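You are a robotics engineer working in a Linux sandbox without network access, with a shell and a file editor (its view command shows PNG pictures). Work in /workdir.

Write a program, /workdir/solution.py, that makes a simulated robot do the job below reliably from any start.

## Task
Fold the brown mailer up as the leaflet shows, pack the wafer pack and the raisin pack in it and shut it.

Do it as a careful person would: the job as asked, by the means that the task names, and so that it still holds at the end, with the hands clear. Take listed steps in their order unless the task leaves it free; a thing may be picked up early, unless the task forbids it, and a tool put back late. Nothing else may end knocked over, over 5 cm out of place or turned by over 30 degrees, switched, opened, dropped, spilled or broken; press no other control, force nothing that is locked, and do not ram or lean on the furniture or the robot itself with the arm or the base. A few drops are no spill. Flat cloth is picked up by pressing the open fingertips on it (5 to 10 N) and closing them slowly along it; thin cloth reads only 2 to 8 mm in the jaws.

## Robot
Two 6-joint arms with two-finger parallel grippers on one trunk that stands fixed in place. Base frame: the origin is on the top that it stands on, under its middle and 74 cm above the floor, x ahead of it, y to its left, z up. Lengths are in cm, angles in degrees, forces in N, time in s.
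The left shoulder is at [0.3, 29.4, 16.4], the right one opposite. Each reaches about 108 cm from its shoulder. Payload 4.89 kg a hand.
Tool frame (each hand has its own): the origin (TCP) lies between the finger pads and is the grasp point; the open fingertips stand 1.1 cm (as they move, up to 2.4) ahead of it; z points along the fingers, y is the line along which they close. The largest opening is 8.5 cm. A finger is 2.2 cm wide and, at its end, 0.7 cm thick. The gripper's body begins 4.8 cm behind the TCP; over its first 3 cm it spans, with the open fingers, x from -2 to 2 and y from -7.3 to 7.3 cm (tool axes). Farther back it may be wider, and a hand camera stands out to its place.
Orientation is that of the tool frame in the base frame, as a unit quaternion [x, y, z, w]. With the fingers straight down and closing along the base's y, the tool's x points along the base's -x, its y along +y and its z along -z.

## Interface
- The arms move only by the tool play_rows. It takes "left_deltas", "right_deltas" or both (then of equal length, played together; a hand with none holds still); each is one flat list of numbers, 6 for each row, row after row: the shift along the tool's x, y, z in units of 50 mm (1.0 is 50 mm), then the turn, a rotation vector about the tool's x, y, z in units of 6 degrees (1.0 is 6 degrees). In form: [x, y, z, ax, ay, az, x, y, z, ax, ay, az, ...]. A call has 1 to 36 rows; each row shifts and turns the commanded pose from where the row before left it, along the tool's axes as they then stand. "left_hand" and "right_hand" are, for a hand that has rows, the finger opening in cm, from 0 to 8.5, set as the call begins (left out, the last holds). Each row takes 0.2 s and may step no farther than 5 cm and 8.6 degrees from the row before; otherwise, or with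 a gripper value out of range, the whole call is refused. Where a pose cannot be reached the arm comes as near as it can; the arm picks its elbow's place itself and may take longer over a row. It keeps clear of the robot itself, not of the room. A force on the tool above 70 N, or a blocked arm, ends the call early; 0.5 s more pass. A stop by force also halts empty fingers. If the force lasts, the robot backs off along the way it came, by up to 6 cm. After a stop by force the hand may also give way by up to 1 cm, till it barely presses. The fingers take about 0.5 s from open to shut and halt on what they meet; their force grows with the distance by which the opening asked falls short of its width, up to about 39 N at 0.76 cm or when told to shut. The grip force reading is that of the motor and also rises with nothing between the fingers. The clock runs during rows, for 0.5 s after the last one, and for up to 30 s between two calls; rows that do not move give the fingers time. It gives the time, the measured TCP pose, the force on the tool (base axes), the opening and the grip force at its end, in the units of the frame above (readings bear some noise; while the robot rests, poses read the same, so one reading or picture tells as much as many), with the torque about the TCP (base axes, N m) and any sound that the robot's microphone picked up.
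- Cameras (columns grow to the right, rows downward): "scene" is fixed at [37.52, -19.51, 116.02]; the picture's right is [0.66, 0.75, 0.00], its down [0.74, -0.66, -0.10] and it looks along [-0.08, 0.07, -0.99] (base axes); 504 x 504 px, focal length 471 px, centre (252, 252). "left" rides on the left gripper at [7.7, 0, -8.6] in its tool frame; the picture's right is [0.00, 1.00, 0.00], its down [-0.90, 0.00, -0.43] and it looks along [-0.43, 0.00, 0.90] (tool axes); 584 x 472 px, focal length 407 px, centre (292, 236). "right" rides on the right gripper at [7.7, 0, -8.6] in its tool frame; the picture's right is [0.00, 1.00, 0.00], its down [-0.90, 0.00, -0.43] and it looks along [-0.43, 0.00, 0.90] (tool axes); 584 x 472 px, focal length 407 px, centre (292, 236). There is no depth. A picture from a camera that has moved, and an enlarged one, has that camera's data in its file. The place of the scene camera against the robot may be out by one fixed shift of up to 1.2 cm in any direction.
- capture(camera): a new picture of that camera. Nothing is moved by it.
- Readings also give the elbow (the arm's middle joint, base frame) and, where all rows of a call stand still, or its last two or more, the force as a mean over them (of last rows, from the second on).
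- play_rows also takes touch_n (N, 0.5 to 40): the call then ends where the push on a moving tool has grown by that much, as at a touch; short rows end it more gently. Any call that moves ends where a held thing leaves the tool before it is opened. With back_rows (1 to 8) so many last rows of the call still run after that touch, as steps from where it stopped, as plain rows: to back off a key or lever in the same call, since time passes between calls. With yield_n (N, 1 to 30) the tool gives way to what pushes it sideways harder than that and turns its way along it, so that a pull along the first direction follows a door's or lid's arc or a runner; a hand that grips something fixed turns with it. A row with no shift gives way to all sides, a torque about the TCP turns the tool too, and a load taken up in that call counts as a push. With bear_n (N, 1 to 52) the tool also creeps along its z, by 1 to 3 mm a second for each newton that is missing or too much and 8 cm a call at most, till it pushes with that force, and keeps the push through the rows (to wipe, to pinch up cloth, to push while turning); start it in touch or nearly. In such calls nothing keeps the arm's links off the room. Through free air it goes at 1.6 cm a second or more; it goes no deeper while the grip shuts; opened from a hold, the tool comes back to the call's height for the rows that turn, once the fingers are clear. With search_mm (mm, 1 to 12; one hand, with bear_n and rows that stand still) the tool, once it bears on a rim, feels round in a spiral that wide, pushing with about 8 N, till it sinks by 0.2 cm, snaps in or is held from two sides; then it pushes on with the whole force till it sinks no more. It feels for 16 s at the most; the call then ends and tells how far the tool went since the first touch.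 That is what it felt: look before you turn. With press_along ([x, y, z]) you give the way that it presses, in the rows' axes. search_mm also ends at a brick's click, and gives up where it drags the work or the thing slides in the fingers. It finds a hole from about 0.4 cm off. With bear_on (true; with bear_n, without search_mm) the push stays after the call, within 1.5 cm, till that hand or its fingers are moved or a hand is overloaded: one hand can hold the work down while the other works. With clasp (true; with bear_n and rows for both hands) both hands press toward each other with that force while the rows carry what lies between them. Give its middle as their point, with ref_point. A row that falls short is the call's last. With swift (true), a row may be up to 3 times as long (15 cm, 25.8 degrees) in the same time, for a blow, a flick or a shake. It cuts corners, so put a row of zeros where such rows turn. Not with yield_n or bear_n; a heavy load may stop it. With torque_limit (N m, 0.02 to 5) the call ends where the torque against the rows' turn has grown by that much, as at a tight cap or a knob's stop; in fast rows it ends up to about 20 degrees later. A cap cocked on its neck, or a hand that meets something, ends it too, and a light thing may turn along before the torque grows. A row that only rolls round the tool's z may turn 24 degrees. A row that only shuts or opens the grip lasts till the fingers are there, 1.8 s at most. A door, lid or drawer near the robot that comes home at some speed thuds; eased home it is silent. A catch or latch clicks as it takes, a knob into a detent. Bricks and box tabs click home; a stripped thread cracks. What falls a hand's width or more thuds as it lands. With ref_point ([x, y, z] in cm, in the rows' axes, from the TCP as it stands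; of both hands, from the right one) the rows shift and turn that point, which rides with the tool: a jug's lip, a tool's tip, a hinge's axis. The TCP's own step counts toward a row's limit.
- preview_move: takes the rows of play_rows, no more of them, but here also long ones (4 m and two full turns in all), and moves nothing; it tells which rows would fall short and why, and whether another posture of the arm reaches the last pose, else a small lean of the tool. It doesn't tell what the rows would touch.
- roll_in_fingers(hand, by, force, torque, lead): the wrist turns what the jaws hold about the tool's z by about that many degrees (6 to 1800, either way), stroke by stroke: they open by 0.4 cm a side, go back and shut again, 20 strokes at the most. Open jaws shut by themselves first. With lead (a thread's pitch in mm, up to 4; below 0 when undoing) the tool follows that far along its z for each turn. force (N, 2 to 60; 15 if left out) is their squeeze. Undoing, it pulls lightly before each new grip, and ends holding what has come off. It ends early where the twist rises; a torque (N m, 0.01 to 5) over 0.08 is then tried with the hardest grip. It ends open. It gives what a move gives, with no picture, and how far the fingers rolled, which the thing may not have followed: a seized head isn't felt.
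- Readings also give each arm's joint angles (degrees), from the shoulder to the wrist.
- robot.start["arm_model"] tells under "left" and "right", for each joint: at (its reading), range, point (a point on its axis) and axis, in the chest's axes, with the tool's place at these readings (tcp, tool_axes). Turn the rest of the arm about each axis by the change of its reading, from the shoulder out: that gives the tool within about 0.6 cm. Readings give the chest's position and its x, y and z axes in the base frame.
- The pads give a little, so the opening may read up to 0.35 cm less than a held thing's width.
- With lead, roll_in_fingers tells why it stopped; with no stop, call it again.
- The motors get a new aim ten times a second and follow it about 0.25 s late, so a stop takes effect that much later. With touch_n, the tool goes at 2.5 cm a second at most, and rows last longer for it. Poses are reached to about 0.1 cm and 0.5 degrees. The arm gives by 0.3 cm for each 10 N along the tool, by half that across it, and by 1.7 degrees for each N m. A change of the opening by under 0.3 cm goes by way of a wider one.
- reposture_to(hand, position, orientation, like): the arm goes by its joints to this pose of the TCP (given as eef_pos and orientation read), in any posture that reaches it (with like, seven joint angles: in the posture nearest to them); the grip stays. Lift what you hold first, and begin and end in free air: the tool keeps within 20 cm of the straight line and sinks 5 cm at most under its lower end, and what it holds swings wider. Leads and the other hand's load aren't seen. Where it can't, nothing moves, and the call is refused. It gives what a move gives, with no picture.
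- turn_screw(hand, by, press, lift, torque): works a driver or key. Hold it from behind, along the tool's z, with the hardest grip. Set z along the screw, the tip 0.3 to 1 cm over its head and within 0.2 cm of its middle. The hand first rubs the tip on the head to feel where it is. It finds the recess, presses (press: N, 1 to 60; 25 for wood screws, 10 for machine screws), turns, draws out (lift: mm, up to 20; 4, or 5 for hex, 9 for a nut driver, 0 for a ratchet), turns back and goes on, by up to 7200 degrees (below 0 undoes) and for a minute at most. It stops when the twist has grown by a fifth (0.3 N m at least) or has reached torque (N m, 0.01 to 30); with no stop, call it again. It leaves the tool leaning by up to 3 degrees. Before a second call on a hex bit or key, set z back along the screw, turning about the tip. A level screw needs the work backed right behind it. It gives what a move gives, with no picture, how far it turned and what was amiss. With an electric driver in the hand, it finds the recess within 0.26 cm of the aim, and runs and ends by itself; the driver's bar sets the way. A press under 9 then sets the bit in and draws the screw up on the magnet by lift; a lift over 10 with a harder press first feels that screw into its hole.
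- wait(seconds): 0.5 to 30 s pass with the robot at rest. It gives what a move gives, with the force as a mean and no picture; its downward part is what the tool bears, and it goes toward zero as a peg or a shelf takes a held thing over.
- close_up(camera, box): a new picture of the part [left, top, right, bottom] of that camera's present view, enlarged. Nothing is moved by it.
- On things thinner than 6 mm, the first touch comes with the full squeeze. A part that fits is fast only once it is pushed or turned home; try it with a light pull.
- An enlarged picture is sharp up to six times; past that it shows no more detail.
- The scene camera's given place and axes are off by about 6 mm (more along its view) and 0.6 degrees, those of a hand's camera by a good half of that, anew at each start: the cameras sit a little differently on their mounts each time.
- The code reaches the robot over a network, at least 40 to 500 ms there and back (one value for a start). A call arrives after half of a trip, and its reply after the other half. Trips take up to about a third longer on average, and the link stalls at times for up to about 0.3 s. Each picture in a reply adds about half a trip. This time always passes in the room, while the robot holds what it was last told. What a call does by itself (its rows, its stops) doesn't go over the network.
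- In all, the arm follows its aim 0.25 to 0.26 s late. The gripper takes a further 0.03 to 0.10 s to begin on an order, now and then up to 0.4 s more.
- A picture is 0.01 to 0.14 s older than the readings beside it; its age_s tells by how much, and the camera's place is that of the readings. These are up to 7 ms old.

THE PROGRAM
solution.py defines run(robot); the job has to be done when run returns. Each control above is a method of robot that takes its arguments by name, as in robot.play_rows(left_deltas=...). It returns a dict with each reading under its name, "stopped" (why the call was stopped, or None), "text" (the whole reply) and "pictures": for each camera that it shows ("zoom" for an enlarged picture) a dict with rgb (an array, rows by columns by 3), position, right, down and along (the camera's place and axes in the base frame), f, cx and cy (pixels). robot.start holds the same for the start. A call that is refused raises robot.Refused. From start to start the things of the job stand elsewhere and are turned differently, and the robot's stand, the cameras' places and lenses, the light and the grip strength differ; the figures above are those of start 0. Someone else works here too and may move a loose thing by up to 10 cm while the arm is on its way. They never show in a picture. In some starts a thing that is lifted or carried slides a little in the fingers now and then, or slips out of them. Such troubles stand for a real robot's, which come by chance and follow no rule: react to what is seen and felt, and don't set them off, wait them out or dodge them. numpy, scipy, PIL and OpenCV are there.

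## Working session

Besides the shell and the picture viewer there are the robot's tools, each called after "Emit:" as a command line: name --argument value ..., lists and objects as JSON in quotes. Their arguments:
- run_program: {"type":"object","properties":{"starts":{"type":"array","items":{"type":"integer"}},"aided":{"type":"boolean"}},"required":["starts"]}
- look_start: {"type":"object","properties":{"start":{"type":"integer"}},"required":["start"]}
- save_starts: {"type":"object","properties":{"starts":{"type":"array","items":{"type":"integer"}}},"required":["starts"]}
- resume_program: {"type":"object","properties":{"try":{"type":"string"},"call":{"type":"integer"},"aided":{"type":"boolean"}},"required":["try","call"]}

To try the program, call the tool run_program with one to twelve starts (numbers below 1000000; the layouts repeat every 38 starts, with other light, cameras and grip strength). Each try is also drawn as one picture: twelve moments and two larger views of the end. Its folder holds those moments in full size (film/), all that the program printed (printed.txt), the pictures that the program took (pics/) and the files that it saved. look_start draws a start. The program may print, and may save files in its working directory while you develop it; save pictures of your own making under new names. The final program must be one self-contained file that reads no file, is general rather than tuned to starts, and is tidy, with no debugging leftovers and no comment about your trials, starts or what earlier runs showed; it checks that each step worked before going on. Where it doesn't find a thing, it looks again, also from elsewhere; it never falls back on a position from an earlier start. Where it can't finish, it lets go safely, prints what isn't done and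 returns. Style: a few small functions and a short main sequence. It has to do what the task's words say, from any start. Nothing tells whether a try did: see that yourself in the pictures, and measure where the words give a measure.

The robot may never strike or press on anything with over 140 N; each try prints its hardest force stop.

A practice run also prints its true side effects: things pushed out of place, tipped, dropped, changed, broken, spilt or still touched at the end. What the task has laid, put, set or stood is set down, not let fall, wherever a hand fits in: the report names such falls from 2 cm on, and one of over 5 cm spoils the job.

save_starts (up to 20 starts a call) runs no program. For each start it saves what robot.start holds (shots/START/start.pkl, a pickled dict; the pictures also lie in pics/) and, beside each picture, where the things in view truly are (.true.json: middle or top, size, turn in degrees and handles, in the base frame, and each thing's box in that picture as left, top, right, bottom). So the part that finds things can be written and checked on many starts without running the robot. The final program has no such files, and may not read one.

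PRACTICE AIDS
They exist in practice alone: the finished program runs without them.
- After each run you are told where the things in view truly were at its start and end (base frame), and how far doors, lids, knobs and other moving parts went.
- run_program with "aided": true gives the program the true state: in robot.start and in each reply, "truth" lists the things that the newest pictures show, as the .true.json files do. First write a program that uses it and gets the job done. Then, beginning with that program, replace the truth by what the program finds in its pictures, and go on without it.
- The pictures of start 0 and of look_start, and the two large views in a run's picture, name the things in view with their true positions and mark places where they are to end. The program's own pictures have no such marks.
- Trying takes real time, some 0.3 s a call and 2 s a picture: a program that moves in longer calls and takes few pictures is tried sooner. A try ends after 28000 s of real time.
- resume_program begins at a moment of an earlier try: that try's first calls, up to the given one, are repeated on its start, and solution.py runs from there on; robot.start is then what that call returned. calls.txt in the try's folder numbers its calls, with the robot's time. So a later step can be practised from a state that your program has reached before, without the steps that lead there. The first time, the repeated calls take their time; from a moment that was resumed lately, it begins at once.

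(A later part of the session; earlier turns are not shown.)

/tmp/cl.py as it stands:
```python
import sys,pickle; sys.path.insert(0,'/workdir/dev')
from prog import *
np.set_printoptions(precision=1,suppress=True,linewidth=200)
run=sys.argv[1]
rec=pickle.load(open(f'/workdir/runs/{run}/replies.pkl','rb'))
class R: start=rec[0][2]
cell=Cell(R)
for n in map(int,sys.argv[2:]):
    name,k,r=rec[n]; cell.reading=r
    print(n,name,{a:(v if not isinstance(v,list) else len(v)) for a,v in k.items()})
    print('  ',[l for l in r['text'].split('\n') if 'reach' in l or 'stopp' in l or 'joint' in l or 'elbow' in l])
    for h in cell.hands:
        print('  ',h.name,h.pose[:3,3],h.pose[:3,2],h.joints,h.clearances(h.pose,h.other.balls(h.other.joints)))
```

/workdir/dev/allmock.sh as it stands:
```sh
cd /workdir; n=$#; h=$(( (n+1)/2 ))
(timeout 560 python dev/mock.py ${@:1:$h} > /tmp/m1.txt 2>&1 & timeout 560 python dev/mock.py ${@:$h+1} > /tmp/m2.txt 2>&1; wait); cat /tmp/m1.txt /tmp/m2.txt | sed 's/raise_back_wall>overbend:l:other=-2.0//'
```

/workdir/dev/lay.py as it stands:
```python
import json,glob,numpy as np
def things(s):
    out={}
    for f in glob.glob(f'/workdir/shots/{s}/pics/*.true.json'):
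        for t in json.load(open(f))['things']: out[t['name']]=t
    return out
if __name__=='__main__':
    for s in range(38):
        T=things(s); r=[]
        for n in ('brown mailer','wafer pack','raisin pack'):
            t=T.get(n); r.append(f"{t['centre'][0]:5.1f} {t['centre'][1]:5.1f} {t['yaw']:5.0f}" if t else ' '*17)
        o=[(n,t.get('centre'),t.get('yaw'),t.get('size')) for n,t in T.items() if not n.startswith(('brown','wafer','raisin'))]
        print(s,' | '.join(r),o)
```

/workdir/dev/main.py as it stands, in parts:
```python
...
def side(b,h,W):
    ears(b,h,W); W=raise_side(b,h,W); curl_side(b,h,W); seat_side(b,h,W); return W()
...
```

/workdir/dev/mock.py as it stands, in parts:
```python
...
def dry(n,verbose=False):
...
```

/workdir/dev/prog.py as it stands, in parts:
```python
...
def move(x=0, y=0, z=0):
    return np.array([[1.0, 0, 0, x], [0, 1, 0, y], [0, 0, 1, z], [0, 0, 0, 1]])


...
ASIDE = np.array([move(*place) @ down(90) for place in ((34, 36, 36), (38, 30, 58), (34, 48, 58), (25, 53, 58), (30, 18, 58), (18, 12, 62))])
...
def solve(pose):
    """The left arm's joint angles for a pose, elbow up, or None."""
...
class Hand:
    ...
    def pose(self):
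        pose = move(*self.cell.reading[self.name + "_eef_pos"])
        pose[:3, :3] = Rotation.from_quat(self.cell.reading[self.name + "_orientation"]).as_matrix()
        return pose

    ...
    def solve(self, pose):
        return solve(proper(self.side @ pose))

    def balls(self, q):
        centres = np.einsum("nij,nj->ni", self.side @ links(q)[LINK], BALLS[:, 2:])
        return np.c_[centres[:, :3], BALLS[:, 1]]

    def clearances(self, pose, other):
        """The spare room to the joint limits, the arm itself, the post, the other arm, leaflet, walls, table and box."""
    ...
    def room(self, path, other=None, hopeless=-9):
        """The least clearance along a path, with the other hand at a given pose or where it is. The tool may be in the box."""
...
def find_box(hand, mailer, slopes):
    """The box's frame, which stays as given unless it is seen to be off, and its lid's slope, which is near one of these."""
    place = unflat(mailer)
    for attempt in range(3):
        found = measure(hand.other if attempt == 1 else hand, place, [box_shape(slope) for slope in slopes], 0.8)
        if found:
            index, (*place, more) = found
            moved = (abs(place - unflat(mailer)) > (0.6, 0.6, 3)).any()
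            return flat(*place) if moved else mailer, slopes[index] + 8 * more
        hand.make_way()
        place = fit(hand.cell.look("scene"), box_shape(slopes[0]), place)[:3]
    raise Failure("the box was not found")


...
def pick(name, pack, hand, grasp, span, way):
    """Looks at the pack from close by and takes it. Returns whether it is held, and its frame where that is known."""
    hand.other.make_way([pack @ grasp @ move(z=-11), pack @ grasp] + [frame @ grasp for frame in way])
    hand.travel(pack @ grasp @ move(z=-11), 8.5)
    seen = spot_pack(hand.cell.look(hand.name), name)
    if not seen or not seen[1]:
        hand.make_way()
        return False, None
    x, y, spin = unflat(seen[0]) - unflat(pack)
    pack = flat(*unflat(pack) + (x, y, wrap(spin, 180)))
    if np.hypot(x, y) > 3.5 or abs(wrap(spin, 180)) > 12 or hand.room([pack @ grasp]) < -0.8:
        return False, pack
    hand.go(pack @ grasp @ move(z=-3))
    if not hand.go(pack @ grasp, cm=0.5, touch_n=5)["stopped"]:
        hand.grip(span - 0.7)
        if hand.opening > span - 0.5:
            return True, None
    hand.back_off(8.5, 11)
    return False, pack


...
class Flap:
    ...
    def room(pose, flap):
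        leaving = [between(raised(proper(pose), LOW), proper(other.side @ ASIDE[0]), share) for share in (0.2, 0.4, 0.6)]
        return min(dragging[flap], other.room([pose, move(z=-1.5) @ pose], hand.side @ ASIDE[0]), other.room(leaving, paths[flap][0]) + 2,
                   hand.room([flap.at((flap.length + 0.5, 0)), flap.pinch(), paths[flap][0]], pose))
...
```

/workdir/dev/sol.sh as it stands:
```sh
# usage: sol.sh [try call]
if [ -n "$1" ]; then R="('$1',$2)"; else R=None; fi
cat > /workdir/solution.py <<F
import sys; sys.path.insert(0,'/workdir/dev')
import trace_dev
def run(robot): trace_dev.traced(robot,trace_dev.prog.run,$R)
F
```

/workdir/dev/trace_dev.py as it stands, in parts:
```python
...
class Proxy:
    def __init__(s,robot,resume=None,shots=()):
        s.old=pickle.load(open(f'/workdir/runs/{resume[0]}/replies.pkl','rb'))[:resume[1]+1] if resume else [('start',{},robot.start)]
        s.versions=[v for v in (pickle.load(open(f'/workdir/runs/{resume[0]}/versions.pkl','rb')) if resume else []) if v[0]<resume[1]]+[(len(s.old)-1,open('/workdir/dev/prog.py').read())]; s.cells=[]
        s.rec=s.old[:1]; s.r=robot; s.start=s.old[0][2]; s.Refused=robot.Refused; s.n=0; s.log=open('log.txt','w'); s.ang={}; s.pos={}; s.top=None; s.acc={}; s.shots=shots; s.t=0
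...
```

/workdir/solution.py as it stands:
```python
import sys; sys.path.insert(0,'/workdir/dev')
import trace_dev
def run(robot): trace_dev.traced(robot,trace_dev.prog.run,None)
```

```bash
cd /workdir && cat > /tmp/d11.py <<'E'
import sys; sys.path.insert(0,'/workdir/dev')
import mock,prog,numpy as np
from prog import *
np.set_printoptions(precision=1,suppress=True,linewidth=200)
mw=Hand.make_way
def make_way(self,other_path=()):
    try: return mw(self,other_path)
    except Failure:
        print(self.name,self.pose[:3,3],self.other.pose[:3,3])
        for p in self.side@ASIDE:
            print(p[:3,3],self.room([p]),self.other.room(other_path,p),self.clearances(p,self.other.balls(self.other.joints)))
        for p in other_path: print(p[:3,3],p[:3,2],self.other.solve(p),self.other.clearances(p,self.balls(self.solve(self.side@ASIDE[0]))))
        raise
Hand.make_way=make_way
mock.dry(int(sys.argv[1]))
E
python /tmp/d11.py 11; grep "^11 " /tmp/m?_old.txt | cut -c1-200
```

```text
left [34. 36. 36.] [23.1 14.8 33. ]
[34. 36. 36.] 2 -7.787562810199567 [51.1 18.6 15.3  5.1 20.1  7.1 53.2 98.  97. ]
[38. 30. 58.] 2 -5.533345701216063 [60.3 24.4 14.8  8.2 25.9 19.3 75.2 98.  97. ]
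[34. 48. 58.] 2 -9.038225685465749 [43.  24.3 12.6  3.6 24.4 19.3 75.2 98.  97. ]
[25. 53. 58.] -2.4652065891474813 -9.268276048362575 [15.3 22.4 11.8 -2.5 25.8 23.5 75.2 98.  97. ]
[30. 18. 58.] -4.131766748757137 -0.4434972056905977 [60.5 24.6 15.1 -4.1 25.8 14.2 75.2 98.  97. ]
[18. 12. 62.] -4.748923073266113 1.1560333115315942 [51.1 23.3 12.  -4.7 26.1 12.6 79.2 98.  97. ]
[14.5 23.3 12.4] [ 0.   0.5 -0.9] [ 66.5  21.  113.2 162.1  78.5 159.4] [13.6 22.   2.9 -6.  21.2 21.1 21.3 98.  97. ]
[14.5 28.8  2.9] [ 0.   0.5 -0.9] [ 68.7  36.7 106.3 171.3  79.5 161.3] [11.7 23.8  3.6 -7.8 16.9 24.  11.7 98.  97. ]
[17.3 31.9  5.9] [-0.1  0.5 -0.9] [ 66.3  36.7  99.  162.4  75.6 153.7] [19.3 24.9  3.6 -6.6 21.1 25.3 14.9 98.  97. ]
[20.1 35.1  5.9] [-0.1  0.5 -0.9] [ 64.2  40.4  91.2 156.1  72.2 146.1] [26.9 25.4  2.3 -3.9 24.  27.3 15.3 98.  97. ]
[22.9 38.2  5.9] [-0.2  0.5 -0.9] [ 62.5  44.6  82.2 148.9  69.1 138.6] [34.4 25.7  1.6 -0.5 26.9 29.3 15.7 98.  97. ]
[25.7 41.4  5.9] [-0.2  0.5 -0.9] [ 61.1  49.5  71.9 140.6  66.5 131.1] [41.9 26.   1.5 -0.2 28.3 31.3 16.3 98.  97. ]
[28.6 44.5  5.9] [-0.2  0.4 -0.9] [ 59.9  55.4  59.5 130.9  64.3 123.6] [49.4 26.3  2.2 -2.5 28.6 33.3 16.8 98.  97. ]
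11 FAIL the arms are in each other's way @run>fetch>drag>drag_blank>park>move_pack>pick>pick>make_way>make_way>best>chk x-24..49 23s 10 calls cpu 1 DRAGl(-1,6)@3/54 | 
/tmp/m1_old.txt:11 ok x-27..58 696s 271 calls cpu 7 DRAGl(-1,6)@3/54 rP:l30 wB:l12 rB:l8 | raise_back_wall>overbend:l:other=-2.0 move_pack>deliver>carry:l:box=-0.7
```

```bash
cd /workdir && python - <<'E'
s=open('dev/prog.py').read()
def rep(a,b,n=1):
    global s
    assert s.count(a)==n,(s.count(a),a)
    s=s.replace(a,b)
rep('''    hand.other.make_way([pack @ grasp @ move(z=-11), pack @ grasp] + [frame @ grasp for frame in way])
''','''    hand.make_way()
    hand.other.make_way([pack @ grasp @ move(z=-11), pack @ grasp] + [frame @ grasp for frame in way])
''')
open('dev/prog.py','w').write(s)
E
bash dev/allmock.sh 11 34 | cut -c1-330; bash dev/sol.sh
```

```text
11 ok x-27..58 745s 290 calls cpu 12 DRAGl(-1,6)@3/54 rP:r30 wB:l12 rH:l15 rB:r0 |  move_pack>deliver>carry:l:box=-0.7
34 ok x-29..57 752s 296 calls cpu 17 DRAGr(-1,2)@6/54 rP:l15 wH:r30t38 wB:l15 rH:l15 rB:r0 | 
```

Emit:
run_program --starts '[72]' --aided true

```text
start 72: the program ran to its end; ended at 371 s after 186 calls; force stops 0; side effects: mailer left side is still touched; mailer left inner is still touched; picture: runs/089_start72/film.png
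truly, at the start (base frame, cm): brown mailer middle [16.9, -11.1, 0.2], turned 110.0 degrees; wafer pack middle [15.7, -62.7, 0.9], turned -44.0 degrees; brown mailer inside top [16.6, -11.3, 0.3], turned 110.0 degrees; raisin pack middle [23.0, 13.1, 0.9], turned 12.0 degrees; brown mailer front wall middle [25.2, -8.1, 0.2], turned to 0.0 degrees (shut 90.0, open 0.0); brown mailer left front ear middle [29.1, -18.9, 0.2], turned to -0.0 degrees (shut 90.0, open 0.0); brown mailer right front ear middle [21.0, 2.7, 0.2], turned to -0.0 degrees (shut 90.0, open 0.0); brown mailer left outer wall middle [21.3, -22.8, 0.2], turned to -0.0 degrees (shut 90.0, open 0.0); brown mailer right outer wall middle [12.6, 0.6, 0.2], turned to -0.0 degrees (shut 90.0, open 0.0); brown mailer left wall top middle [22.5, -26.1, 0.2], turned to 0.0 degrees (shut 90.0, open 0.0); brown mailer right wall top middle [11.3, 3.9, 0.2], turned to 0.0 degrees (shut 90.0, open 0.0); brown mailer left inner wall middle [23.7, -29.3, 0.2], turned to 0.0 degrees (shut 90.0, open 0.0)
truly, at the end (base frame, cm): brown mailer middle [32.1, 12.3, 20.9], turned 70.0 degrees; wafer pack middle [15.7, -62.7, 0.9], turned -44.0 degrees; raisin pack middle [28.6, 45.2, 0.9], turned 150.0 degrees; brown mailer left outer wall middle [28.6, 6.2, 28.0], turned to 88.0 degrees (shut 90.0, open 0.0); brown mailer left wall top middle [27.9, 8.2, 30.7], turned to 46.4 degrees (shut 90.0, open 0.0); brown mailer left front ear middle [32.0, 6.2, 29.2], turned to 89.1 degrees (shut 90.0, open 0.0); brown mailer right lid wing middle [24.4, 28.3, 21.8], turned to 0.1 degrees (shut 90.0, open 0.0); brown mailer lid middle [21.3, 19.6, 26.8], turned to -19.1 degrees (shut 90.0, open 0.0); brown mailer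 left lid wing middle [18.2, 10.9, 31.9], turned to 0.0 degrees (shut 90.0, open 0.0); brown mailer back wall middle [25.7, 14.8, 21.4], turned to 82.5 degrees (shut 90.0, open 0.0); brown mailer front wall middle [37.0, 13.2, 25.5], turned to 82.5 degrees (shut 90.0, open 0.0); brown mailer right front ear middle [41.6, 22.0, 20.5], turned to -33.9 degrees (shut 90.0, open 0.0); brown mailer right back ear middle [27.9, 24.0, 15.3], turned to -32.1 degrees (shut 90.0, open 0.0); brown mailer tuck flap middle [16.2, 24.1, 31.6], turned to 0.9 degrees (shut 90.0, open 0.0); brown mailer right outer wall middle [35.8, 22.6, 14.9], turned to 0.1 degrees (shut 90.0, open 0.0); brown mailer right wall top middle [36.8, 25.5, 13.3], turned to 0.8 degrees (shut 90.0, open 0.0)
truly, parts that move: brown mailer front wall turns from 90 (shut) to 0 (open) degrees: 0 at the start, 0 to 160.4 on the way, 82.5 at the end; brown mailer left front ear turns from 90 (shut) to 0 (open) degrees: -0 at the start, -70.5 to 154 on the way, 89.1 at the end; brown mailer right front ear turns from 90 (shut) to 0 (open) degrees: -0 at the start, -70.5 to -0 on the way, -33.9 at the end; brown mailer left outer wall turns from 90 (shut) to 0 (open) degrees: -0 at the start, -0.2 to 90.5 on the way, 88 at the end; brown mailer right outer wall turns from 90 (shut) to 0 (open) degrees: -0 at the start, -0 to 0.7 on the way, 0.1 at the end; brown mailer left wall top turns from 90 (shut) to 0 (open) degrees: 0 at the start, -1.4 to 69.1 on the way, 46.4 at the end; brown mailer right wall top turns from 90 (shut) to 0 (open) degrees: 0 at the start, 0 to 0.8 on the way, 0.8 at the end; brown mailer left inner wall turns from 90 (shut) to 0 (open) degrees: 0 at the start, 0 to 132.8 on the way,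 102.7 at the end
[1-15] 24s fetch>find_blank M(16.9,-11.1,0.2,110) W(15.7,-62.7,0.9,-44) R(23.0,13.1,0.9,12)
[16-28] 55s fetch>find_pack
[29-71] 137s fetch>drag_blank R(28.6,45.2,0.9,150) M(26.6,16.2,0.2,84) fw=45
[72-77] 147s fetch>find_blank
[78-109] 221s raise_back_wall M(27.1,16.2,0.2,84) tf=1 lid=-16 bw=88 lbe=-32 rbe=-64
[110-123] 252s raise_front_wall rbe=-32 liw=2 fw=93 lfe=-34 rfe=-34
[124-127] 262s hold
[128-128] 263s 
[129-140] 292s fold_side>fold_ears lbe=86 bw=79 lid=-18 lfe=86 fw=81
[141-164] 335s fold_side>roll_side M(27.2,16.4,0.2,84) liw=125 lwt=44 low=90 lfe=89 lbe=89
   ! 179 ['seat_tabs', 'grip'] right hand out of reach, approached as far as the arm can: row 1 (row 1: the arm can't take that pose from this posture; short by 0.0 cm and 3.0 degrees)
FAILED at call 179 Failure('the right arm fell short of a pose') @ fold_box:1172>fold_side:1011>seat_tabs:997>grip:314>play:301>check:22
[165-179] 357s fold_side>seat_tabs lwt=65 liw=114 bw=81
Not done: folding the mailer, packing it, shutting it (the right arm fell short of a pose)
[180-186] 371s let_go liw=103 lwt=46 M(32.1,12.3,20.9,70 tilt36) low=89
```

```bash
cd /workdir && sed -n '/^141 /,$p' runs/089_start72/log.txt | cut -c1-330; python /tmp/cl.py 089_start72 165 166 177 178 179 | cut -c1-420
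```

```text
141 land>travel   r:25.6,-4.2,14.1 F-0,0,-1 o4.99 | 
142 land>travel   r:25.4,-4.3,3.5 F-1,1,0 o4.99 | 
143 scoop>land   r:25.4,-4.3,2.9 F-0,-0,0 o4.99 | 
144 scoop>land   r:25.5,-4.3,2.4 F-0,1,0 o4.99 | !! touch 8
    = land 6.67,0.07 
145 scoop>bear_on_edge   r:25.5,-4.3,2.4 F0,0,2 o5.04 | 
146 scoop>bear_on_edge   r:25.7,-3.6,2.4 F-0,-6,3 o5.17 | 
147 scoop>bear_on_edge   r:25.6,-3.4,2.3 F-1,-13,3 o5.43 | M(27.2,16.4,0.2,84) 
148 scoop>bear_on_edge   r:25.7,-3.3,2.2 F-1,-18,3 o5.49 | 
    = bear_on_edge 5.11,5.96 
149 roll_side>scoop   r:26.0,0.2,7.9 F-3,-6,10 o5.26 | liw=61 lwt=5 
150 roll_side>scoop   r:25.5,-4.3,5.0 F0,-0,-0 o5.03 | liw=27 lwt=0 
151 roll_side>scoop   r:25.7,-2.9,2.8 F1,0,0 o5.03 | 
152 scoop>take   r:25.9,0.1,6.1 F-1,-0,-0 o5.08 | liw=48 lwt=7 low=9 
153 take>grip   r:25.9,0.2,6.1 F1,1,1 o0.3 | liw=72 lwt=12 low=5 
154 roll_side>grip   r:25.9,0.1,6.1 F-0,-1,0 o5.02 | liw=53 lwt=6 low=7 
155 fold_side>roll_side   r:27.3,12.3,11.3 F-0,-0,2 o5.02 | liw=64 lwt=10 lfe=88 low=81 
156 fold_side>roll_side wait   | 
157 fold_side>roll_side   r:26.5,-2.0,16.2 F-0,1,-0 o5.02 | liw=35 lwt=1 
158 fold_side>roll_side   r:26.0,-5.2,9.9 F0,0,0 o4.29 | low=40 lfe=86 
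159 fold_side>roll_side   r:26.9,3.5,11.4 F-0,-0,1 o4.29 | liw=44 lwt=4 low=72 
160 fold_side>roll_side   r:27.2,7.2,6.8 F-1,2,3 o4.4 | lwt=11 liw=122 low=88 lfe=89 lbe=89 
161 fold_side>roll_side   r:27.3,7.6,6.7 F1,3,2 o3.3 | liw=133 low=90 
162 fold_side>roll_side   r:27.3,7.8,6.6 F-0,9,5 o2.36 | lwt=18 
163 fold_side>roll_side   r:27.3,7.7,6.4 F1,8,4 o1.84 | lwt=30 liw=128 
164 fold_side>roll_side   r:27.3,7.5,6.1 F-0,2,4 o1.38 | lwt=44 liw=125 
165 seat_tabs>grip   r:27.3,7.6,6.1 F0,1,2 o2.1 | lwt=40 liw=120 
166 fold_side>seat_tabs   r:25.2,7.8,5.1 F1,2,1 o2.11 | liw=124 lwt=42 
167 seat_tabs>grip   r:25.1,7.6,5.1 F2,-4,0 o0.93 | lwt=56 
168 seat_tabs>grip   r:25.2,7.7,5.1 F0,3,-0 o1.21 | liw=122 lwt=53 
169 fold_side>seat_tabs   r:25.1,7.7,4.3 F-1,-1,3 o1.25 | lwt=55 bw=81 
170 fold_side>seat_tabs   r:25.0,7.7,3.9 F2,-2,3 o1.25 | 
171 fold_side>seat_tabs   r:25.0,7.7,3.7 F-1,-1,9 o1.25 | 
172 fold_side>seat_tabs   r:25.1,7.7,3.6 F-2,-5,17 o1.25 | liw=119 lwt=58 
173 fold_side>seat_tabs   r:25.1,7.7,3.5 F-5,-3,26 o1.25 | liw=114 lwt=63 
174 fold_side>seat_tabs   r:25.2,7.8,3.4 F-6,-9,39 o1.32 | liw=109 lwt=66 
175 seat_tabs>grip   r:25.2,7.6,3.3 F-6,-10,40 o0.96 | liw=112 lwt=68 
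176 seat_tabs>grip   r:25.2,7.6,3.5 F-2,-0,3 o1.09 | liw=114 lwt=64 
177 fold_side>seat_tabs   r:25.2,7.7,3.3 F-7,-11,39 o1.18 | liw=109 lwt=69 
178 seat_tabs>grip   r:25.2,7.6,3.3 F-8,-12,40 o1.13 | 
179 seat_tabs>grip   r:25.2,7.6,3.4 F-0,-0,2 o1.07 | liw=114 lwt=65 !! right hand out of reach, approached as far as the arm can: row 1 (row 1: the arm can't take that pose from this posture; short by 0.0 cm and 3.0 degrees)
180 back_off>grip   l:28.7,24.0,2.4 F-1,1,24 o2.85 | 
181 let_go>back_off   l:29.5,24.0,3.8 F0,-0,0 o1.97 | !! left-tool 2
182 let_go>back_off   l:30.8,24.0,7.1 F0,-0,-0 o1.97 | 
183 let_go   l:30.8,24.1,29.1 F0,-0,-0 o1.97 | 
184 back_off>grip   r:25.2,7.5,3.5 F0,-1,2 o3.08 | liw=109 lwt=59 
185 let_go>back_off   r:28.0,7.3,7.7 F0,0,-0 o3.1 | M(29.4,15.0,2.8,88 tilt8) liw=104 low=89 lwt=51 
186 let_go   r:28.0,7.2,29.0 F0,0,-1 o3.19 | M(32.1,12.3,20.9,70 tilt36) lwt=46 liw=103 
165 play_rows {'right_deltas': 18, 'right_hand': 2.0}
   ['left_joint angles: [7.4, 0.4, 0.0, 139.4, 115.9, 86.4, 1.7]', 'left_elbow: [6.07, 41.26, 59.04]', 'right_joint angles: [52.4, 18.4, 0.0, 113.9, 132.0, 90.1, -121.7]', 'right_elbow: [13.59, -30.85, 56.89]', "right joints allow a turn about the tool's z of: [290.0, -50.0]"]
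   left [28.9 24.   2.9] [-0.4 -0.  -0.9] [  7.4   0.4 139.4 115.9  86.4   1.7] [22.6  8.2 14.4  0.4  2.6 16.9 17.5 98.  97. ]
   right [27.3  7.6  6.1] [-0. -0. -1.] [  52.4   18.4  113.8  131.9   90.1 -121.7] [48.2 21.5 12.7  0.4  4.8 23.2 23.3 98.  97. ]
166 play_rows {'right_deltas': 48}
   ['left_joint angles: [7.4, 0.4, 0.0, 139.4, 115.9, 86.4, 1.7]', 'left_elbow: [6.07, 41.26, 59.04]', 'right_joint angles: [42.3, 25.8, 0.0, 105.0, 104.9, 64.1, -138.1]', 'right_elbow: [19.27, -29.49, 54.61]', "right joints allow a turn about the tool's z of: [310.0, -30.0]"]
   left [28.9 24.   2.9] [-0.4 -0.  -0.9] [  7.4   0.4 139.4 115.9  86.4   1.7] [22.6  8.2 14.4 -0.5  2.6 16.9 17.5 98.  97. ]
   right [25.2  7.8  5.1] [-0.6  0.1 -0.8] [  42.2   25.7  105.   105.    64.1 -138. ] [35.  23.5 11.6 -0.5 -0.3 14.  17.3 98.  97. ]
177 play_rows {'right_deltas': 6}
   ['left_joint angles: [7.4, 0.4, 0.0, 139.4, 116.0, 86.4, 1.8]', 'left_elbow: [6.07, 41.26, 59.04]', 'right_joint angles: [42.7, 26.7, 0.0, 106.7, 109.4, 65.3, -137.1]', 'right_elbow: [19.62, -28.21, 54.39]', "right joints allow a turn about the tool's z of: [310.0, -30.0]"]
   left [28.9 24.   2.9] [-0.4 -0.  -0.9] [  7.4   0.4 139.4 115.9  86.4   1.8] [22.6  8.2 14.4 -0.5  2.5 16.8 17.5 98.  97. ]
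   right [25.2  7.7  3.3] [-0.6  0.1 -0.8] [  42.7   26.7  106.7  109.4   65.3 -137.1] [35.9 23.2 11.4 -0.5 -0.8 14.6 16.  98.  97. ]
178 play_rows {'right_deltas': 18, 'right_hand': 0.0}
   ['left_joint angles: [7.4, 0.4, 0.0, 139.4, 116.0, 86.4, 1.8]', 'left_elbow: [6.07, 41.26, 59.04]', 'right_joint angles: [42.8, 26.8, 0.0, 106.3, 108.9, 65.7, -136.8]', 'right_elbow: [19.48, -28.52, 54.57]', "right joints allow a turn about the tool's z of: [310.0, -30.0]"]
   left [28.9 24.   2.9] [-0.4 -0.  -0.9] [  7.4   0.4 139.4 115.9  86.4   1.8] [22.6  8.2 14.4 -0.5  2.5 16.8 17.5 98.  97. ]
   right [25.2  7.6  3.3] [-0.6  0.  -0.8] [  42.8   26.8  106.4  109.1   65.7 -136.7] [36.3 23.2 11.3 -0.5 -0.8 14.6 16.  98.  97. ]
179 play_rows {'right_deltas': 18, 'right_hand': 1.05}
   ['left_joint angles: [7.4, 0.4, 0.0, 139.4, 116.0, 86.4, 1.8]', 'left_elbow: [6.07, 41.26, 59.04]', 'right_joint angles: [42.9, 26.3, 0.0, 106.8, 109.6, 66.1, -136.4]', 'right_elbow: [19.38, -28.46, 54.73]', "right hand out of reach, approached as far as the arm can: row 1 (row 1: the arm can't take that pose from this posture; short by 0.0 cm and 3.0 degrees)", "right joints allow a turn about the tool's z of: [3
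   left [28.9 24.   2.9] [-0.4 -0.  -0.9] [  7.4   0.4 139.4 115.9  86.4   1.8] [22.6  8.2 14.4 -0.4  2.5 16.8 17.5 98.  97. ]
   right [25.2  7.6  3.4] [-0.5  0.1 -0.8] [  42.9   26.3  106.9  109.7   66.  -136.4] [36.6 23.1 11.4 -0.4 -0.7 14.9 16.3 98.  97. ]
```

View /workdir/runs/089_start72/film.png

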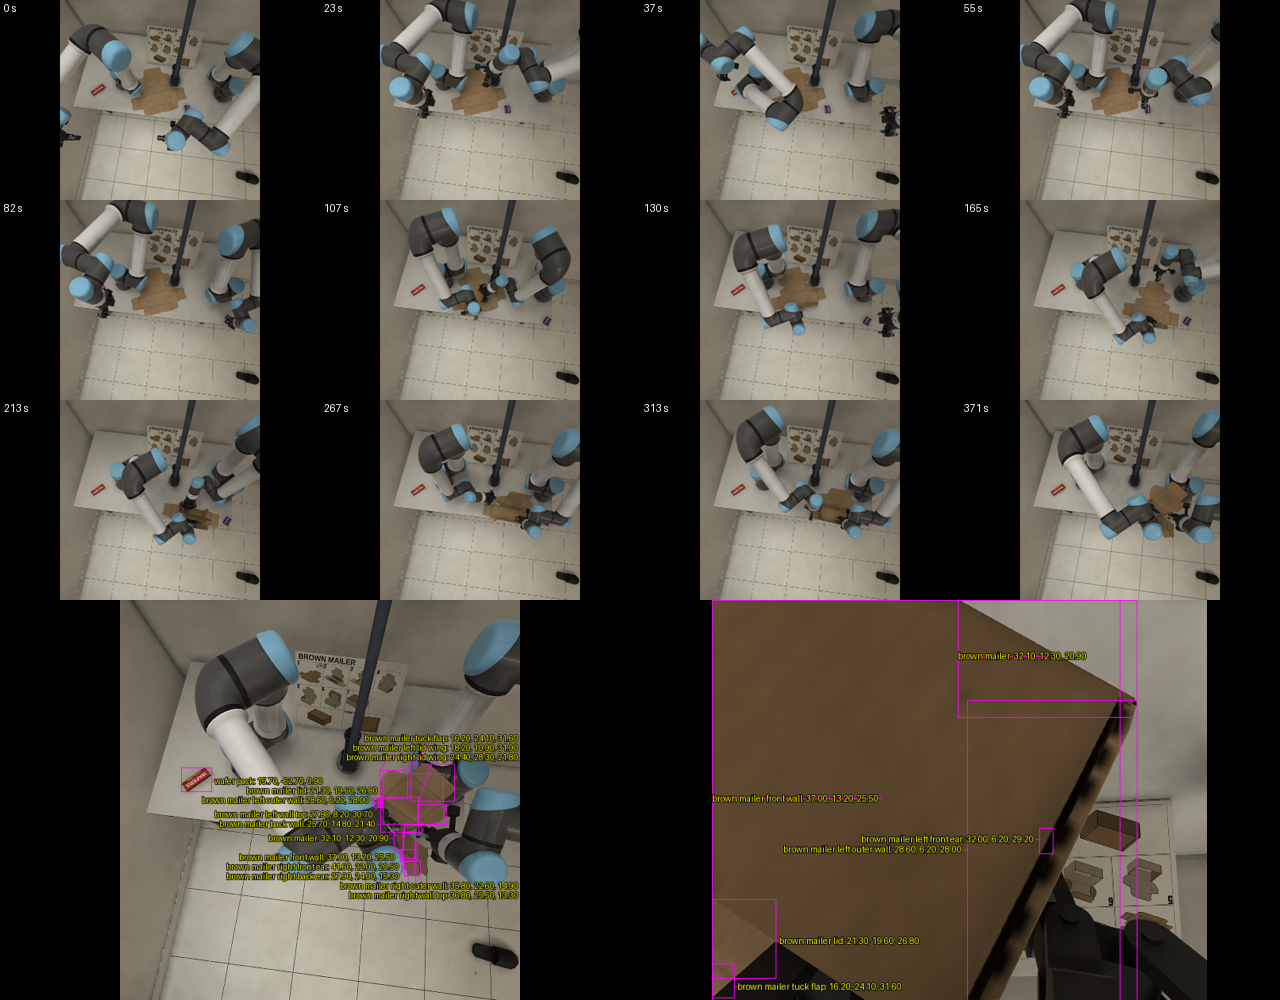

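```bash
cd /workdir && for r in 086_start71 076_start5 078_start12 075_start5; do echo == $r; grep -E "seat_tabs|roll_side +[lr]:" runs/$r/log.txt | cut -c1-200 | tail -n +5; done 2>&1 | head -150
```

```text
== 086_start71
173 fold_side>roll_side   l:21.4,-8.5,6.7 F2,-2,1 o4.33 | rwt=11 riw=128 row=89 rfe=89 
174 fold_side>roll_side   l:21.5,-8.8,6.7 F1,-3,6 o3.25 | rwt=14 riw=133 
175 fold_side>roll_side   l:21.4,-9.0,6.7 F0,-6,6 o2.23 | M(20.8,-17.8,0.2,93) rwt=24 riw=131 
176 fold_side>roll_side   l:21.5,-9.0,6.4 F-0,-10,6 o1.48 | rwt=36 riw=128 
177 fold_side>roll_side   l:21.4,-8.9,6.2 F0,-5,5 o1.07 | rwt=48 rbe=90 
178 seat_tabs>grip   l:21.4,-8.9,6.2 F1,-2,-0 o1.97 | rwt=43 riw=121 
179 fold_side>seat_tabs   l:19.2,-9.0,5.2 F2,-2,1 o2.03 | riw=124 
180 seat_tabs>grip   l:19.1,-8.9,5.2 F2,2,0 o0.93 | rwt=56 
181 seat_tabs>grip   l:19.1,-8.9,5.2 F2,-2,-0 o1.02 | riw=122 
182 fold_side>seat_tabs   l:19.2,-8.9,4.5 F1,4,7 o0.96 | riw=120 rwt=59 
183 fold_side>seat_tabs   l:19.2,-8.8,4.1 F0,0,6 o0.91 | 
184 fold_side>seat_tabs   l:19.2,-8.9,3.8 F0,4,6 o0.91 | 
185 fold_side>seat_tabs   l:19.2,-8.9,3.6 F-4,1,15 o0.91 | rwt=61 
186 fold_side>seat_tabs   l:19.2,-8.8,3.5 F-3,2,23 o0.91 | riw=115 rwt=65 
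187 fold_side>seat_tabs   l:19.3,-8.8,3.4 F-8,5,37 o0.91 | riw=112 rwt=68 
188 seat_tabs>grip   l:19.3,-8.8,3.4 F-5,7,42 o0.91 | 
189 seat_tabs>grip   l:19.3,-8.8,3.5 F-1,0,4 o1.0 | riw=114 rwt=66 
190 fold_side>seat_tabs   l:19.3,-8.9,3.3 F-6,6,40 o1.09 | riw=110 rwt=69 
191 seat_tabs>grip   l:19.4,-8.8,3.3 F-6,8,39 o0.93 | fw=82 
192 seat_tabs>grip   l:19.3,-8.9,3.4 F-1,0,2 o1.09 | riw=111 rwt=67 
193 fold_side>seat_tabs   l:19.3,-8.9,3.3 F-8,6,40 o1.1 | 
194 seat_tabs>grip   l:19.4,-8.8,3.3 F-6,10,42 o0.89 | riw=110 rwt=70 
195 seat_tabs>grip   l:19.3,-8.9,3.2 F-5,6,36 o1.08 | riw=99 rwt=81 !! heard: click, click
196 fold_side>seat_tabs   l:19.2,-9.0,5.3 F0,0,1 o2.99 | rwt=83 riw=97 
197 fold_side>seat_tabs   l:23.3,-8.8,11.1 F0,-0,-0 o2.99 | 
232 fold_side>roll_side   r:21.7,12.1,11.4 F1,-0,1 o5.08 | liw=63 lwt=9 low=82 
234 fold_side>roll_side   r:22.6,-2.4,16.4 F0,0,0 o5.04 | liw=36 lwt=1 low=40 
235 fold_side>roll_side   r:22.7,-5.5,10.2 F-0,-0,-0 o4.33 | 
236 fold_side>roll_side   r:22.4,3.0,11.4 F-1,-1,1 o4.33 | liw=43 lwt=3 low=73 
237 fold_side>roll_side   r:22.4,6.9,6.8 F0,1,3 o4.42 | lwt=10 liw=122 low=86 
238 fold_side>roll_side   r:22.4,7.2,6.6 F1,3,2 o3.24 | M(21.2,15.9,0.2,91) liw=134 low=89 
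239 fold_side>roll_side   r:22.4,7.2,6.4 F-1,6,3 o2.28 | lwt=17 liw=136 fw=84 
240 fold_side>roll_side   r:22.4,7.3,6.3 F-1,6,4 o1.7 | lwt=25 liw=134 
241 fold_side>roll_side   r:22.4,7.1,6.2 F-3,-0,7 o1.27 | lwt=41 liw=129 
242 seat_tabs>grip   r:22.5,7.1,6.2 F-0,2,0 o2.09 | lwt=35 liw=127 
243 fold_side>seat_tabs   r:20.2,7.1,5.1 F1,3,1 o2.09 | liw=129 lwt=37 
244 seat_tabs>grip   r:20.2,6.9,5.1 F2,-4,0 o0.93 | liw=123 lwt=56 
245 seat_tabs>grip   r:20.1,7.1,5.1 F1,-1,0 o1.22 | lwt=50 
246 fold_side>seat_tabs   r:20.2,7.0,4.5 F-0,-3,7 o1.15 | lwt=54 
247 fold_side>seat_tabs   r:20.2,7.0,4.2 F1,-4,5 o1.12 | liw=122 
248 fold_side>seat_tabs   r:20.2,7.0,3.9 F0,-1,-1 o1.12 | lwt=56 !! left-tool 3
249 fold_side>seat_tabs   r:20.2,7.0,3.7 F1,1,6 o1.12 | 
250 fold_side>seat_tabs   r:20.2,7.0,3.6 F-2,-5,15 o1.09 | liw=117 lwt=61 
251 fold_side>seat_tabs   r:20.2,7.0,3.5 F-2,-3,22 o1.09 | liw=109 lwt=70 
252 fold_side>seat_tabs   r:20.3,7.0,3.4 F-4,-5,35 o1.09 | 
253 seat_tabs>grip   r:20.3,7.0,3.4 F-2,-8,36 o0.92 | 
254 seat_tabs>grip   r:20.3,7.0,3.5 F-0,-2,3 o1.05 | liw=113 lwt=66 
255 fold_side>seat_tabs   r:20.3,7.0,3.2 F-6,-5,33 o1.12 | liw=92 lwt=89 !! heard: click, click
256 fold_side>seat_tabs   r:20.2,7.0,5.5 F0,0,0 o3.02 | 
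257 fold_side>seat_tabs   r:24.2,7.2,11.2 F-0,-0,-0 o3.02 | 
== 076_start5
185 fold_side>roll_side   r:27.5,6.8,6.8 F1,3,3 o4.34 | lwt=16 liw=119 low=88 lfe=89 
186 fold_side>roll_side   r:27.5,7.0,6.7 F1,2,4 o3.2 | liw=132 low=90 
187 fold_side>roll_side   r:27.5,7.2,6.5 F2,7,6 o2.29 | lwt=27 liw=130 
188 fold_side>roll_side   r:27.5,7.2,6.3 F2,8,4 o1.29 | lwt=43 liw=127 
189 fold_side>roll_side   r:27.5,7.1,6.2 F-1,-3,0 o0.96 | lwt=53 liw=125 !! left-tool 1
190 fold_side>roll_side   r:27.5,7.1,6.2 F0,-0,3 o0.94 | lwt=57 liw=122 
191 seat_tabs>grip   r:27.5,7.1,6.0 F1,2,2 o1.99 | lwt=46 
192 fold_side>seat_tabs   r:25.1,7.4,5.2 F1,4,1 o2.01 | 
193 seat_tabs>grip   r:25.1,7.3,5.2 F1,-0,0 o0.94 | lwt=57 
194 seat_tabs>grip   r:25.1,7.4,5.2 F1,4,-0 o1.08 | lwt=55 
195 fold_side>seat_tabs   r:25.2,7.4,4.5 F-0,-0,6 o1.0 | liw=120 lwt=58 
196 fold_side>seat_tabs   r:25.2,7.4,4.2 F-1,-1,4 o0.97 | 
197 fold_side>seat_tabs   r:25.2,7.4,3.9 F0,1,1 o1.08 | !! left-tool 3
198 fold_side>seat_tabs   r:25.2,7.3,3.7 F2,3,2 o1.13 | 
199 fold_side>seat_tabs   r:25.2,7.3,3.5 F-0,-0,10 o1.07 | liw=113 lwt=66 
200 fold_side>seat_tabs   r:25.3,7.4,3.4 F-4,1,19 o1.07 | liw=110 lwt=68 
201 fold_side>seat_tabs   r:25.3,7.4,3.4 F-4,0,28 o1.07 | fw=82 bw=82 
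202 fold_side>seat_tabs   r:25.4,7.4,3.3 F-6,-0,38 o1.07 | 
203 seat_tabs>grip   r:25.4,7.3,3.3 F-6,1,34 o0.91 | liw=108 lwt=72 
204 seat_tabs>grip   r:25.4,7.4,3.2 F-2,-1,35 o1.05 | liw=99 lwt=81 !! heard: click, click
205 fold_side>seat_tabs   r:25.1,7.2,5.4 F-0,-0,-1 o2.97 | 
206 fold_side>seat_tabs   r:29.3,6.7,11.0 F0,0,-1 o2.97 | 
239 fold_side>roll_side   l:27.5,-12.1,11.3 F0,1,2 o5.04 | riw=54 rwt=11 row=86 
241 fold_side>roll_side   l:28.2,2.3,16.2 F0,1,-0 o5.04 | M(27.0,-16.1,0.2,89) riw=29 rwt=1 
242 fold_side>roll_side   l:28.2,5.4,10.1 F0,0,0 o4.32 | row=43 
243 fold_side>roll_side   l:28.0,-3.1,11.4 F-0,1,0 o4.32 | riw=32 rwt=3 row=77 
244 fold_side>roll_side   l:28.0,-7.1,6.8 F0,-2,2 o4.35 | rwt=19 riw=113 row=86 
245 fold_side>roll_side   l:28.1,-7.3,6.6 F1,-5,1 o3.22 | M(27.0,-15.9,0.2,89) rwt=14 riw=128 row=88 
246 fold_side>roll_side   l:28.1,-7.2,6.4 F-2,-4,3 o2.34 | rwt=21 riw=134 row=90 
247 fold_side>roll_side   l:28.1,-7.2,6.2 F2,-7,3 o1.65 | rwt=32 riw=130 
248 fold_side>roll_side   l:28.1,-7.0,6.1 F-1,-0,5 o1.18 | rwt=46 riw=126 fw=84 
249 seat_tabs>grip   l:28.1,-7.0,6.0 F-0,-3,0 o2.04 | rwt=39 
250 fold_side>seat_tabs   l:25.9,-7.1,5.2 F2,-2,0 o2.04 | M(27.0,-15.9,0.2,90) bw=84 
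251 seat_tabs>grip   l:25.8,-6.9,5.1 F1,3,1 o0.91 | riw=122 rwt=57 
252 seat_tabs>grip   l:25.9,-7.0,5.1 F0,-4,0 o1.16 | rwt=54 
253 fold_side>seat_tabs   l:25.7,-7.0,4.4 F1,4,5 o1.16 | 
254 fold_side>seat_tabs   l:25.8,-7.0,4.1 F-1,4,5 o1.16 | 
255 fold_side>seat_tabs   l:25.8,-7.0,3.7 F0,4,5 o1.16 | riw=121 rwt=56 
256 fold_side>seat_tabs   l:25.9,-7.1,3.5 F-2,5,15 o1.16 | riw=112 rwt=65 
257 fold_side>seat_tabs   l:25.9,-7.0,3.4 F-4,6,21 o1.16 | riw=108 rwt=69 
258 fold_side>seat_tabs   l:25.9,-7.0,3.4 F-7,8,32 o1.16 | 
259 seat_tabs>grip   l:25.9,-7.0,3.4 F-2,9,32 o0.95 | riw=110 
260 seat_tabs>grip   l:25.9,-7.0,3.5 F-1,1,3 o1.05 | riw=112 rwt=67 
261 fold_side>seat_tabs   l:26.0,-7.1,3.3 F-3,8,34 o1.11 | riw=110 rwt=69 rfe=90 
262 seat_tabs>grip   l:26.0,-7.0,3.3 F-6,11,37 o0.93 | rwt=71 
263 seat_tabs>grip   l:26.0,-7.1,3.1 F-5,6,29 o1.15 | riw=90 rwt=90 !! heard: click, click
264 fold_side>seat_tabs   l:25.8,-7.1,5.4 F0,1,2 o2.95 | 
265 fold_side>seat_tabs   l:29.9,-7.4,11.1 F-0,-0,1 o2.95 | 
== 078_start12
== 075_start5
169 fold_side>roll_side   r:27.4,6.8,6.8 F1,4,1 o4.32 | lwt=21 liw=114 low=87 lfe=89 lbe=89 
170 fold_side>roll_side   r:27.4,7.1,6.6 F1,2,3 o3.3 | lwt=18 liw=131 low=90 
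171 fold_side>roll_side   r:27.4,7.3,6.5 F3,5,3 o2.24 | lwt=25 
172 fold_side>roll_side   r:27.4,7.4,6.4 F0,10,5 o1.62 | lwt=32 liw=129 
173 fold_side>roll_side   r:27.4,7.2,6.2 F1,-1,6 o1.12 | lwt=49 liw=125 
174 seat_tabs>grip   r:27.4,7.2,6.2 F-1,2,1 o2.02 | lwt=45 liw=119 
175 fold_side>seat_tabs   r:25.1,7.5,5.1 F1,3,2 o2.02 | liw=124 lwt=44 
176 seat_tabs>grip   r:25.1,7.3,5.1 F1,-4,1 o0.9 | liw=122 lwt=57 
177 seat_tabs>grip   r:25.1,7.4,5.1 F0,0,-1 o1.14 | lwt=54 
178 fold_side>seat_tabs   r:25.1,7.4,4.5 F0,-2,4 o1.12 | lwt=56 
179 fold_side>seat_tabs   r:25.1,7.4,4.2 F-0,1,-1 o1.12 | !! stopped in row 2 (right hand): the held thing left the tool; the commanded pose is now the measured one
180 fold_side>seat_tabs   r:25.1,7.4,4.0 F2,2,1 o1.08 | 
181 fold_side>seat_tabs   r:25.0,7.4,3.6 F-0,2,6 o1.08 | liw=120 lwt=58 
182 fold_side>seat_tabs   r:25.1,7.4,3.5 F-2,-2,11 o1.08 | liw=112 lwt=66 
183 fold_side>seat_tabs   r:25.1,7.4,3.4 F-3,-1,21 o1.1 | liw=109 lwt=70 
184 fold_side>seat_tabs   r:25.2,7.4,3.4 F-6,-5,34 o1.08 | 
185 seat_tabs>grip   r:25.1,7.3,3.3 F-6,-6,31 o0.97 | 
186 seat_tabs>grip   r:25.2,7.3,3.4 F-2,-0,4 o1.05 | liw=111 lwt=68 
187 fold_side>seat_tabs   r:25.2,7.4,3.3 F-6,-5,36 o1.12 | liw=110 lbe=91 
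188 seat_tabs>grip   r:25.2,7.3,3.3 F-7,-9,38 o0.91 | lwt=71 
189 seat_tabs>grip   r:25.2,7.3,3.4 F-1,1,2 o1.04 | liw=112 lwt=67 
190 fold_side>seat_tabs   r:25.2,7.4,3.2 F-5,-4,38 o1.14 | liw=100 lwt=79 
191 seat_tabs>grip   r:25.2,7.3,3.2 F-10,-13,47 o0.96 | lwt=82 !! heard: click, click
192 seat_tabs>grip   r:25.2,7.3,3.3 F-2,-1,4 o1.01 | fw=83 
193 fold_side>seat_tabs   r:24.9,7.3,5.4 F0,-0,0 o3.02 | liw=97 bw=83 
194 fold_side>seat_tabs   r:29.1,7.0,11.0 F-0,-0,0 o3.02 | 
227 fold_side>roll_side   l:27.2,-12.4,11.4 F-1,-0,1 o5.06 | riw=50 rwt=10 row=89 
229 fold_side>roll_side   l:28.1,2.1,16.2 F-0,-1,0 o5.06 | riw=28 rwt=1 
230 fold_side>roll_side   l:28.1,5.4,10.3 F0,0,1 o4.37 | row=45 
231 fold_side>roll_side   l:27.9,-3.2,11.4 F1,1,0 o4.37 | riw=32 rwt=3 row=78 
232 fold_side>roll_side   l:27.8,-7.1,6.8 F1,-1,3 o4.37 | rwt=19 riw=114 row=86 rbe=89 
233 fold_side>roll_side   l:27.8,-7.5,6.7 F2,-3,3 o3.24 | M(27.0,-16.0,0.2,89) rwt=15 riw=125 row=88 
234 fold_side>roll_side   l:27.8,-7.4,6.5 F-0,-2,2 o2.26 | rwt=18 riw=135 row=90 
235 fold_side>roll_side   l:27.8,-7.4,6.4 F0,-7,6 o1.78 | rwt=25 rfe=90 
236 fold_side>roll_side   l:27.8,-7.2,6.3 F1,1,7 o1.31 | rwt=41 riw=128 
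237 seat_tabs>grip   l:27.8,-7.2,6.2 F1,-2,-0 o2.06 | riw=123 
238 fold_side>seat_tabs   l:25.4,-7.3,5.1 F1,-2,0 o2.06 | riw=127 rwt=39 
239 seat_tabs>grip   l:25.4,-7.0,5.1 F-1,6,1 o0.92 | riw=122 rwt=57 
240 seat_tabs>grip   l:25.4,-7.1,5.1 F1,-2,0 o1.03 | rwt=55 
241 fold_side>seat_tabs   l:25.5,-7.1,4.6 F-0,8,8 o1.01 | riw=120 rwt=58 
242 fold_side>seat_tabs   l:25.5,-7.1,4.2 F0,5,7 o1.01 | 
243 fold_side>seat_tabs   l:25.5,-7.1,3.8 F-0,7,6 o1.01 | 
244 fold_side>seat_tabs   l:25.5,-7.1,3.6 F-4,10,14 o0.95 | riw=117 rwt=62 
245 fold_side>seat_tabs   l:25.6,-7.1,3.4 F-4,7,20 o1.01 | riw=102 rwt=78 
246 fold_side>seat_tabs   l:25.5,-7.1,3.3 F0,1,0 o1.08 | riw=92 rwt=88 !! heard: click, click | stopped in row 3 (left hand): the held thing left the tool; the commanded pose is now the measured one
247 fold_side>seat_tabs   l:25.5,-7.2,3.2 F-10,8,29 o1.2 | 
248 fold_side>seat_tabs   l:25.6,-7.2,3.1 F-13,11,40 o1.2 | rwt=90 
249 seat_tabs>grip   l:25.6,-7.0,3.1 F-14,14,43 o0.97 | 
```

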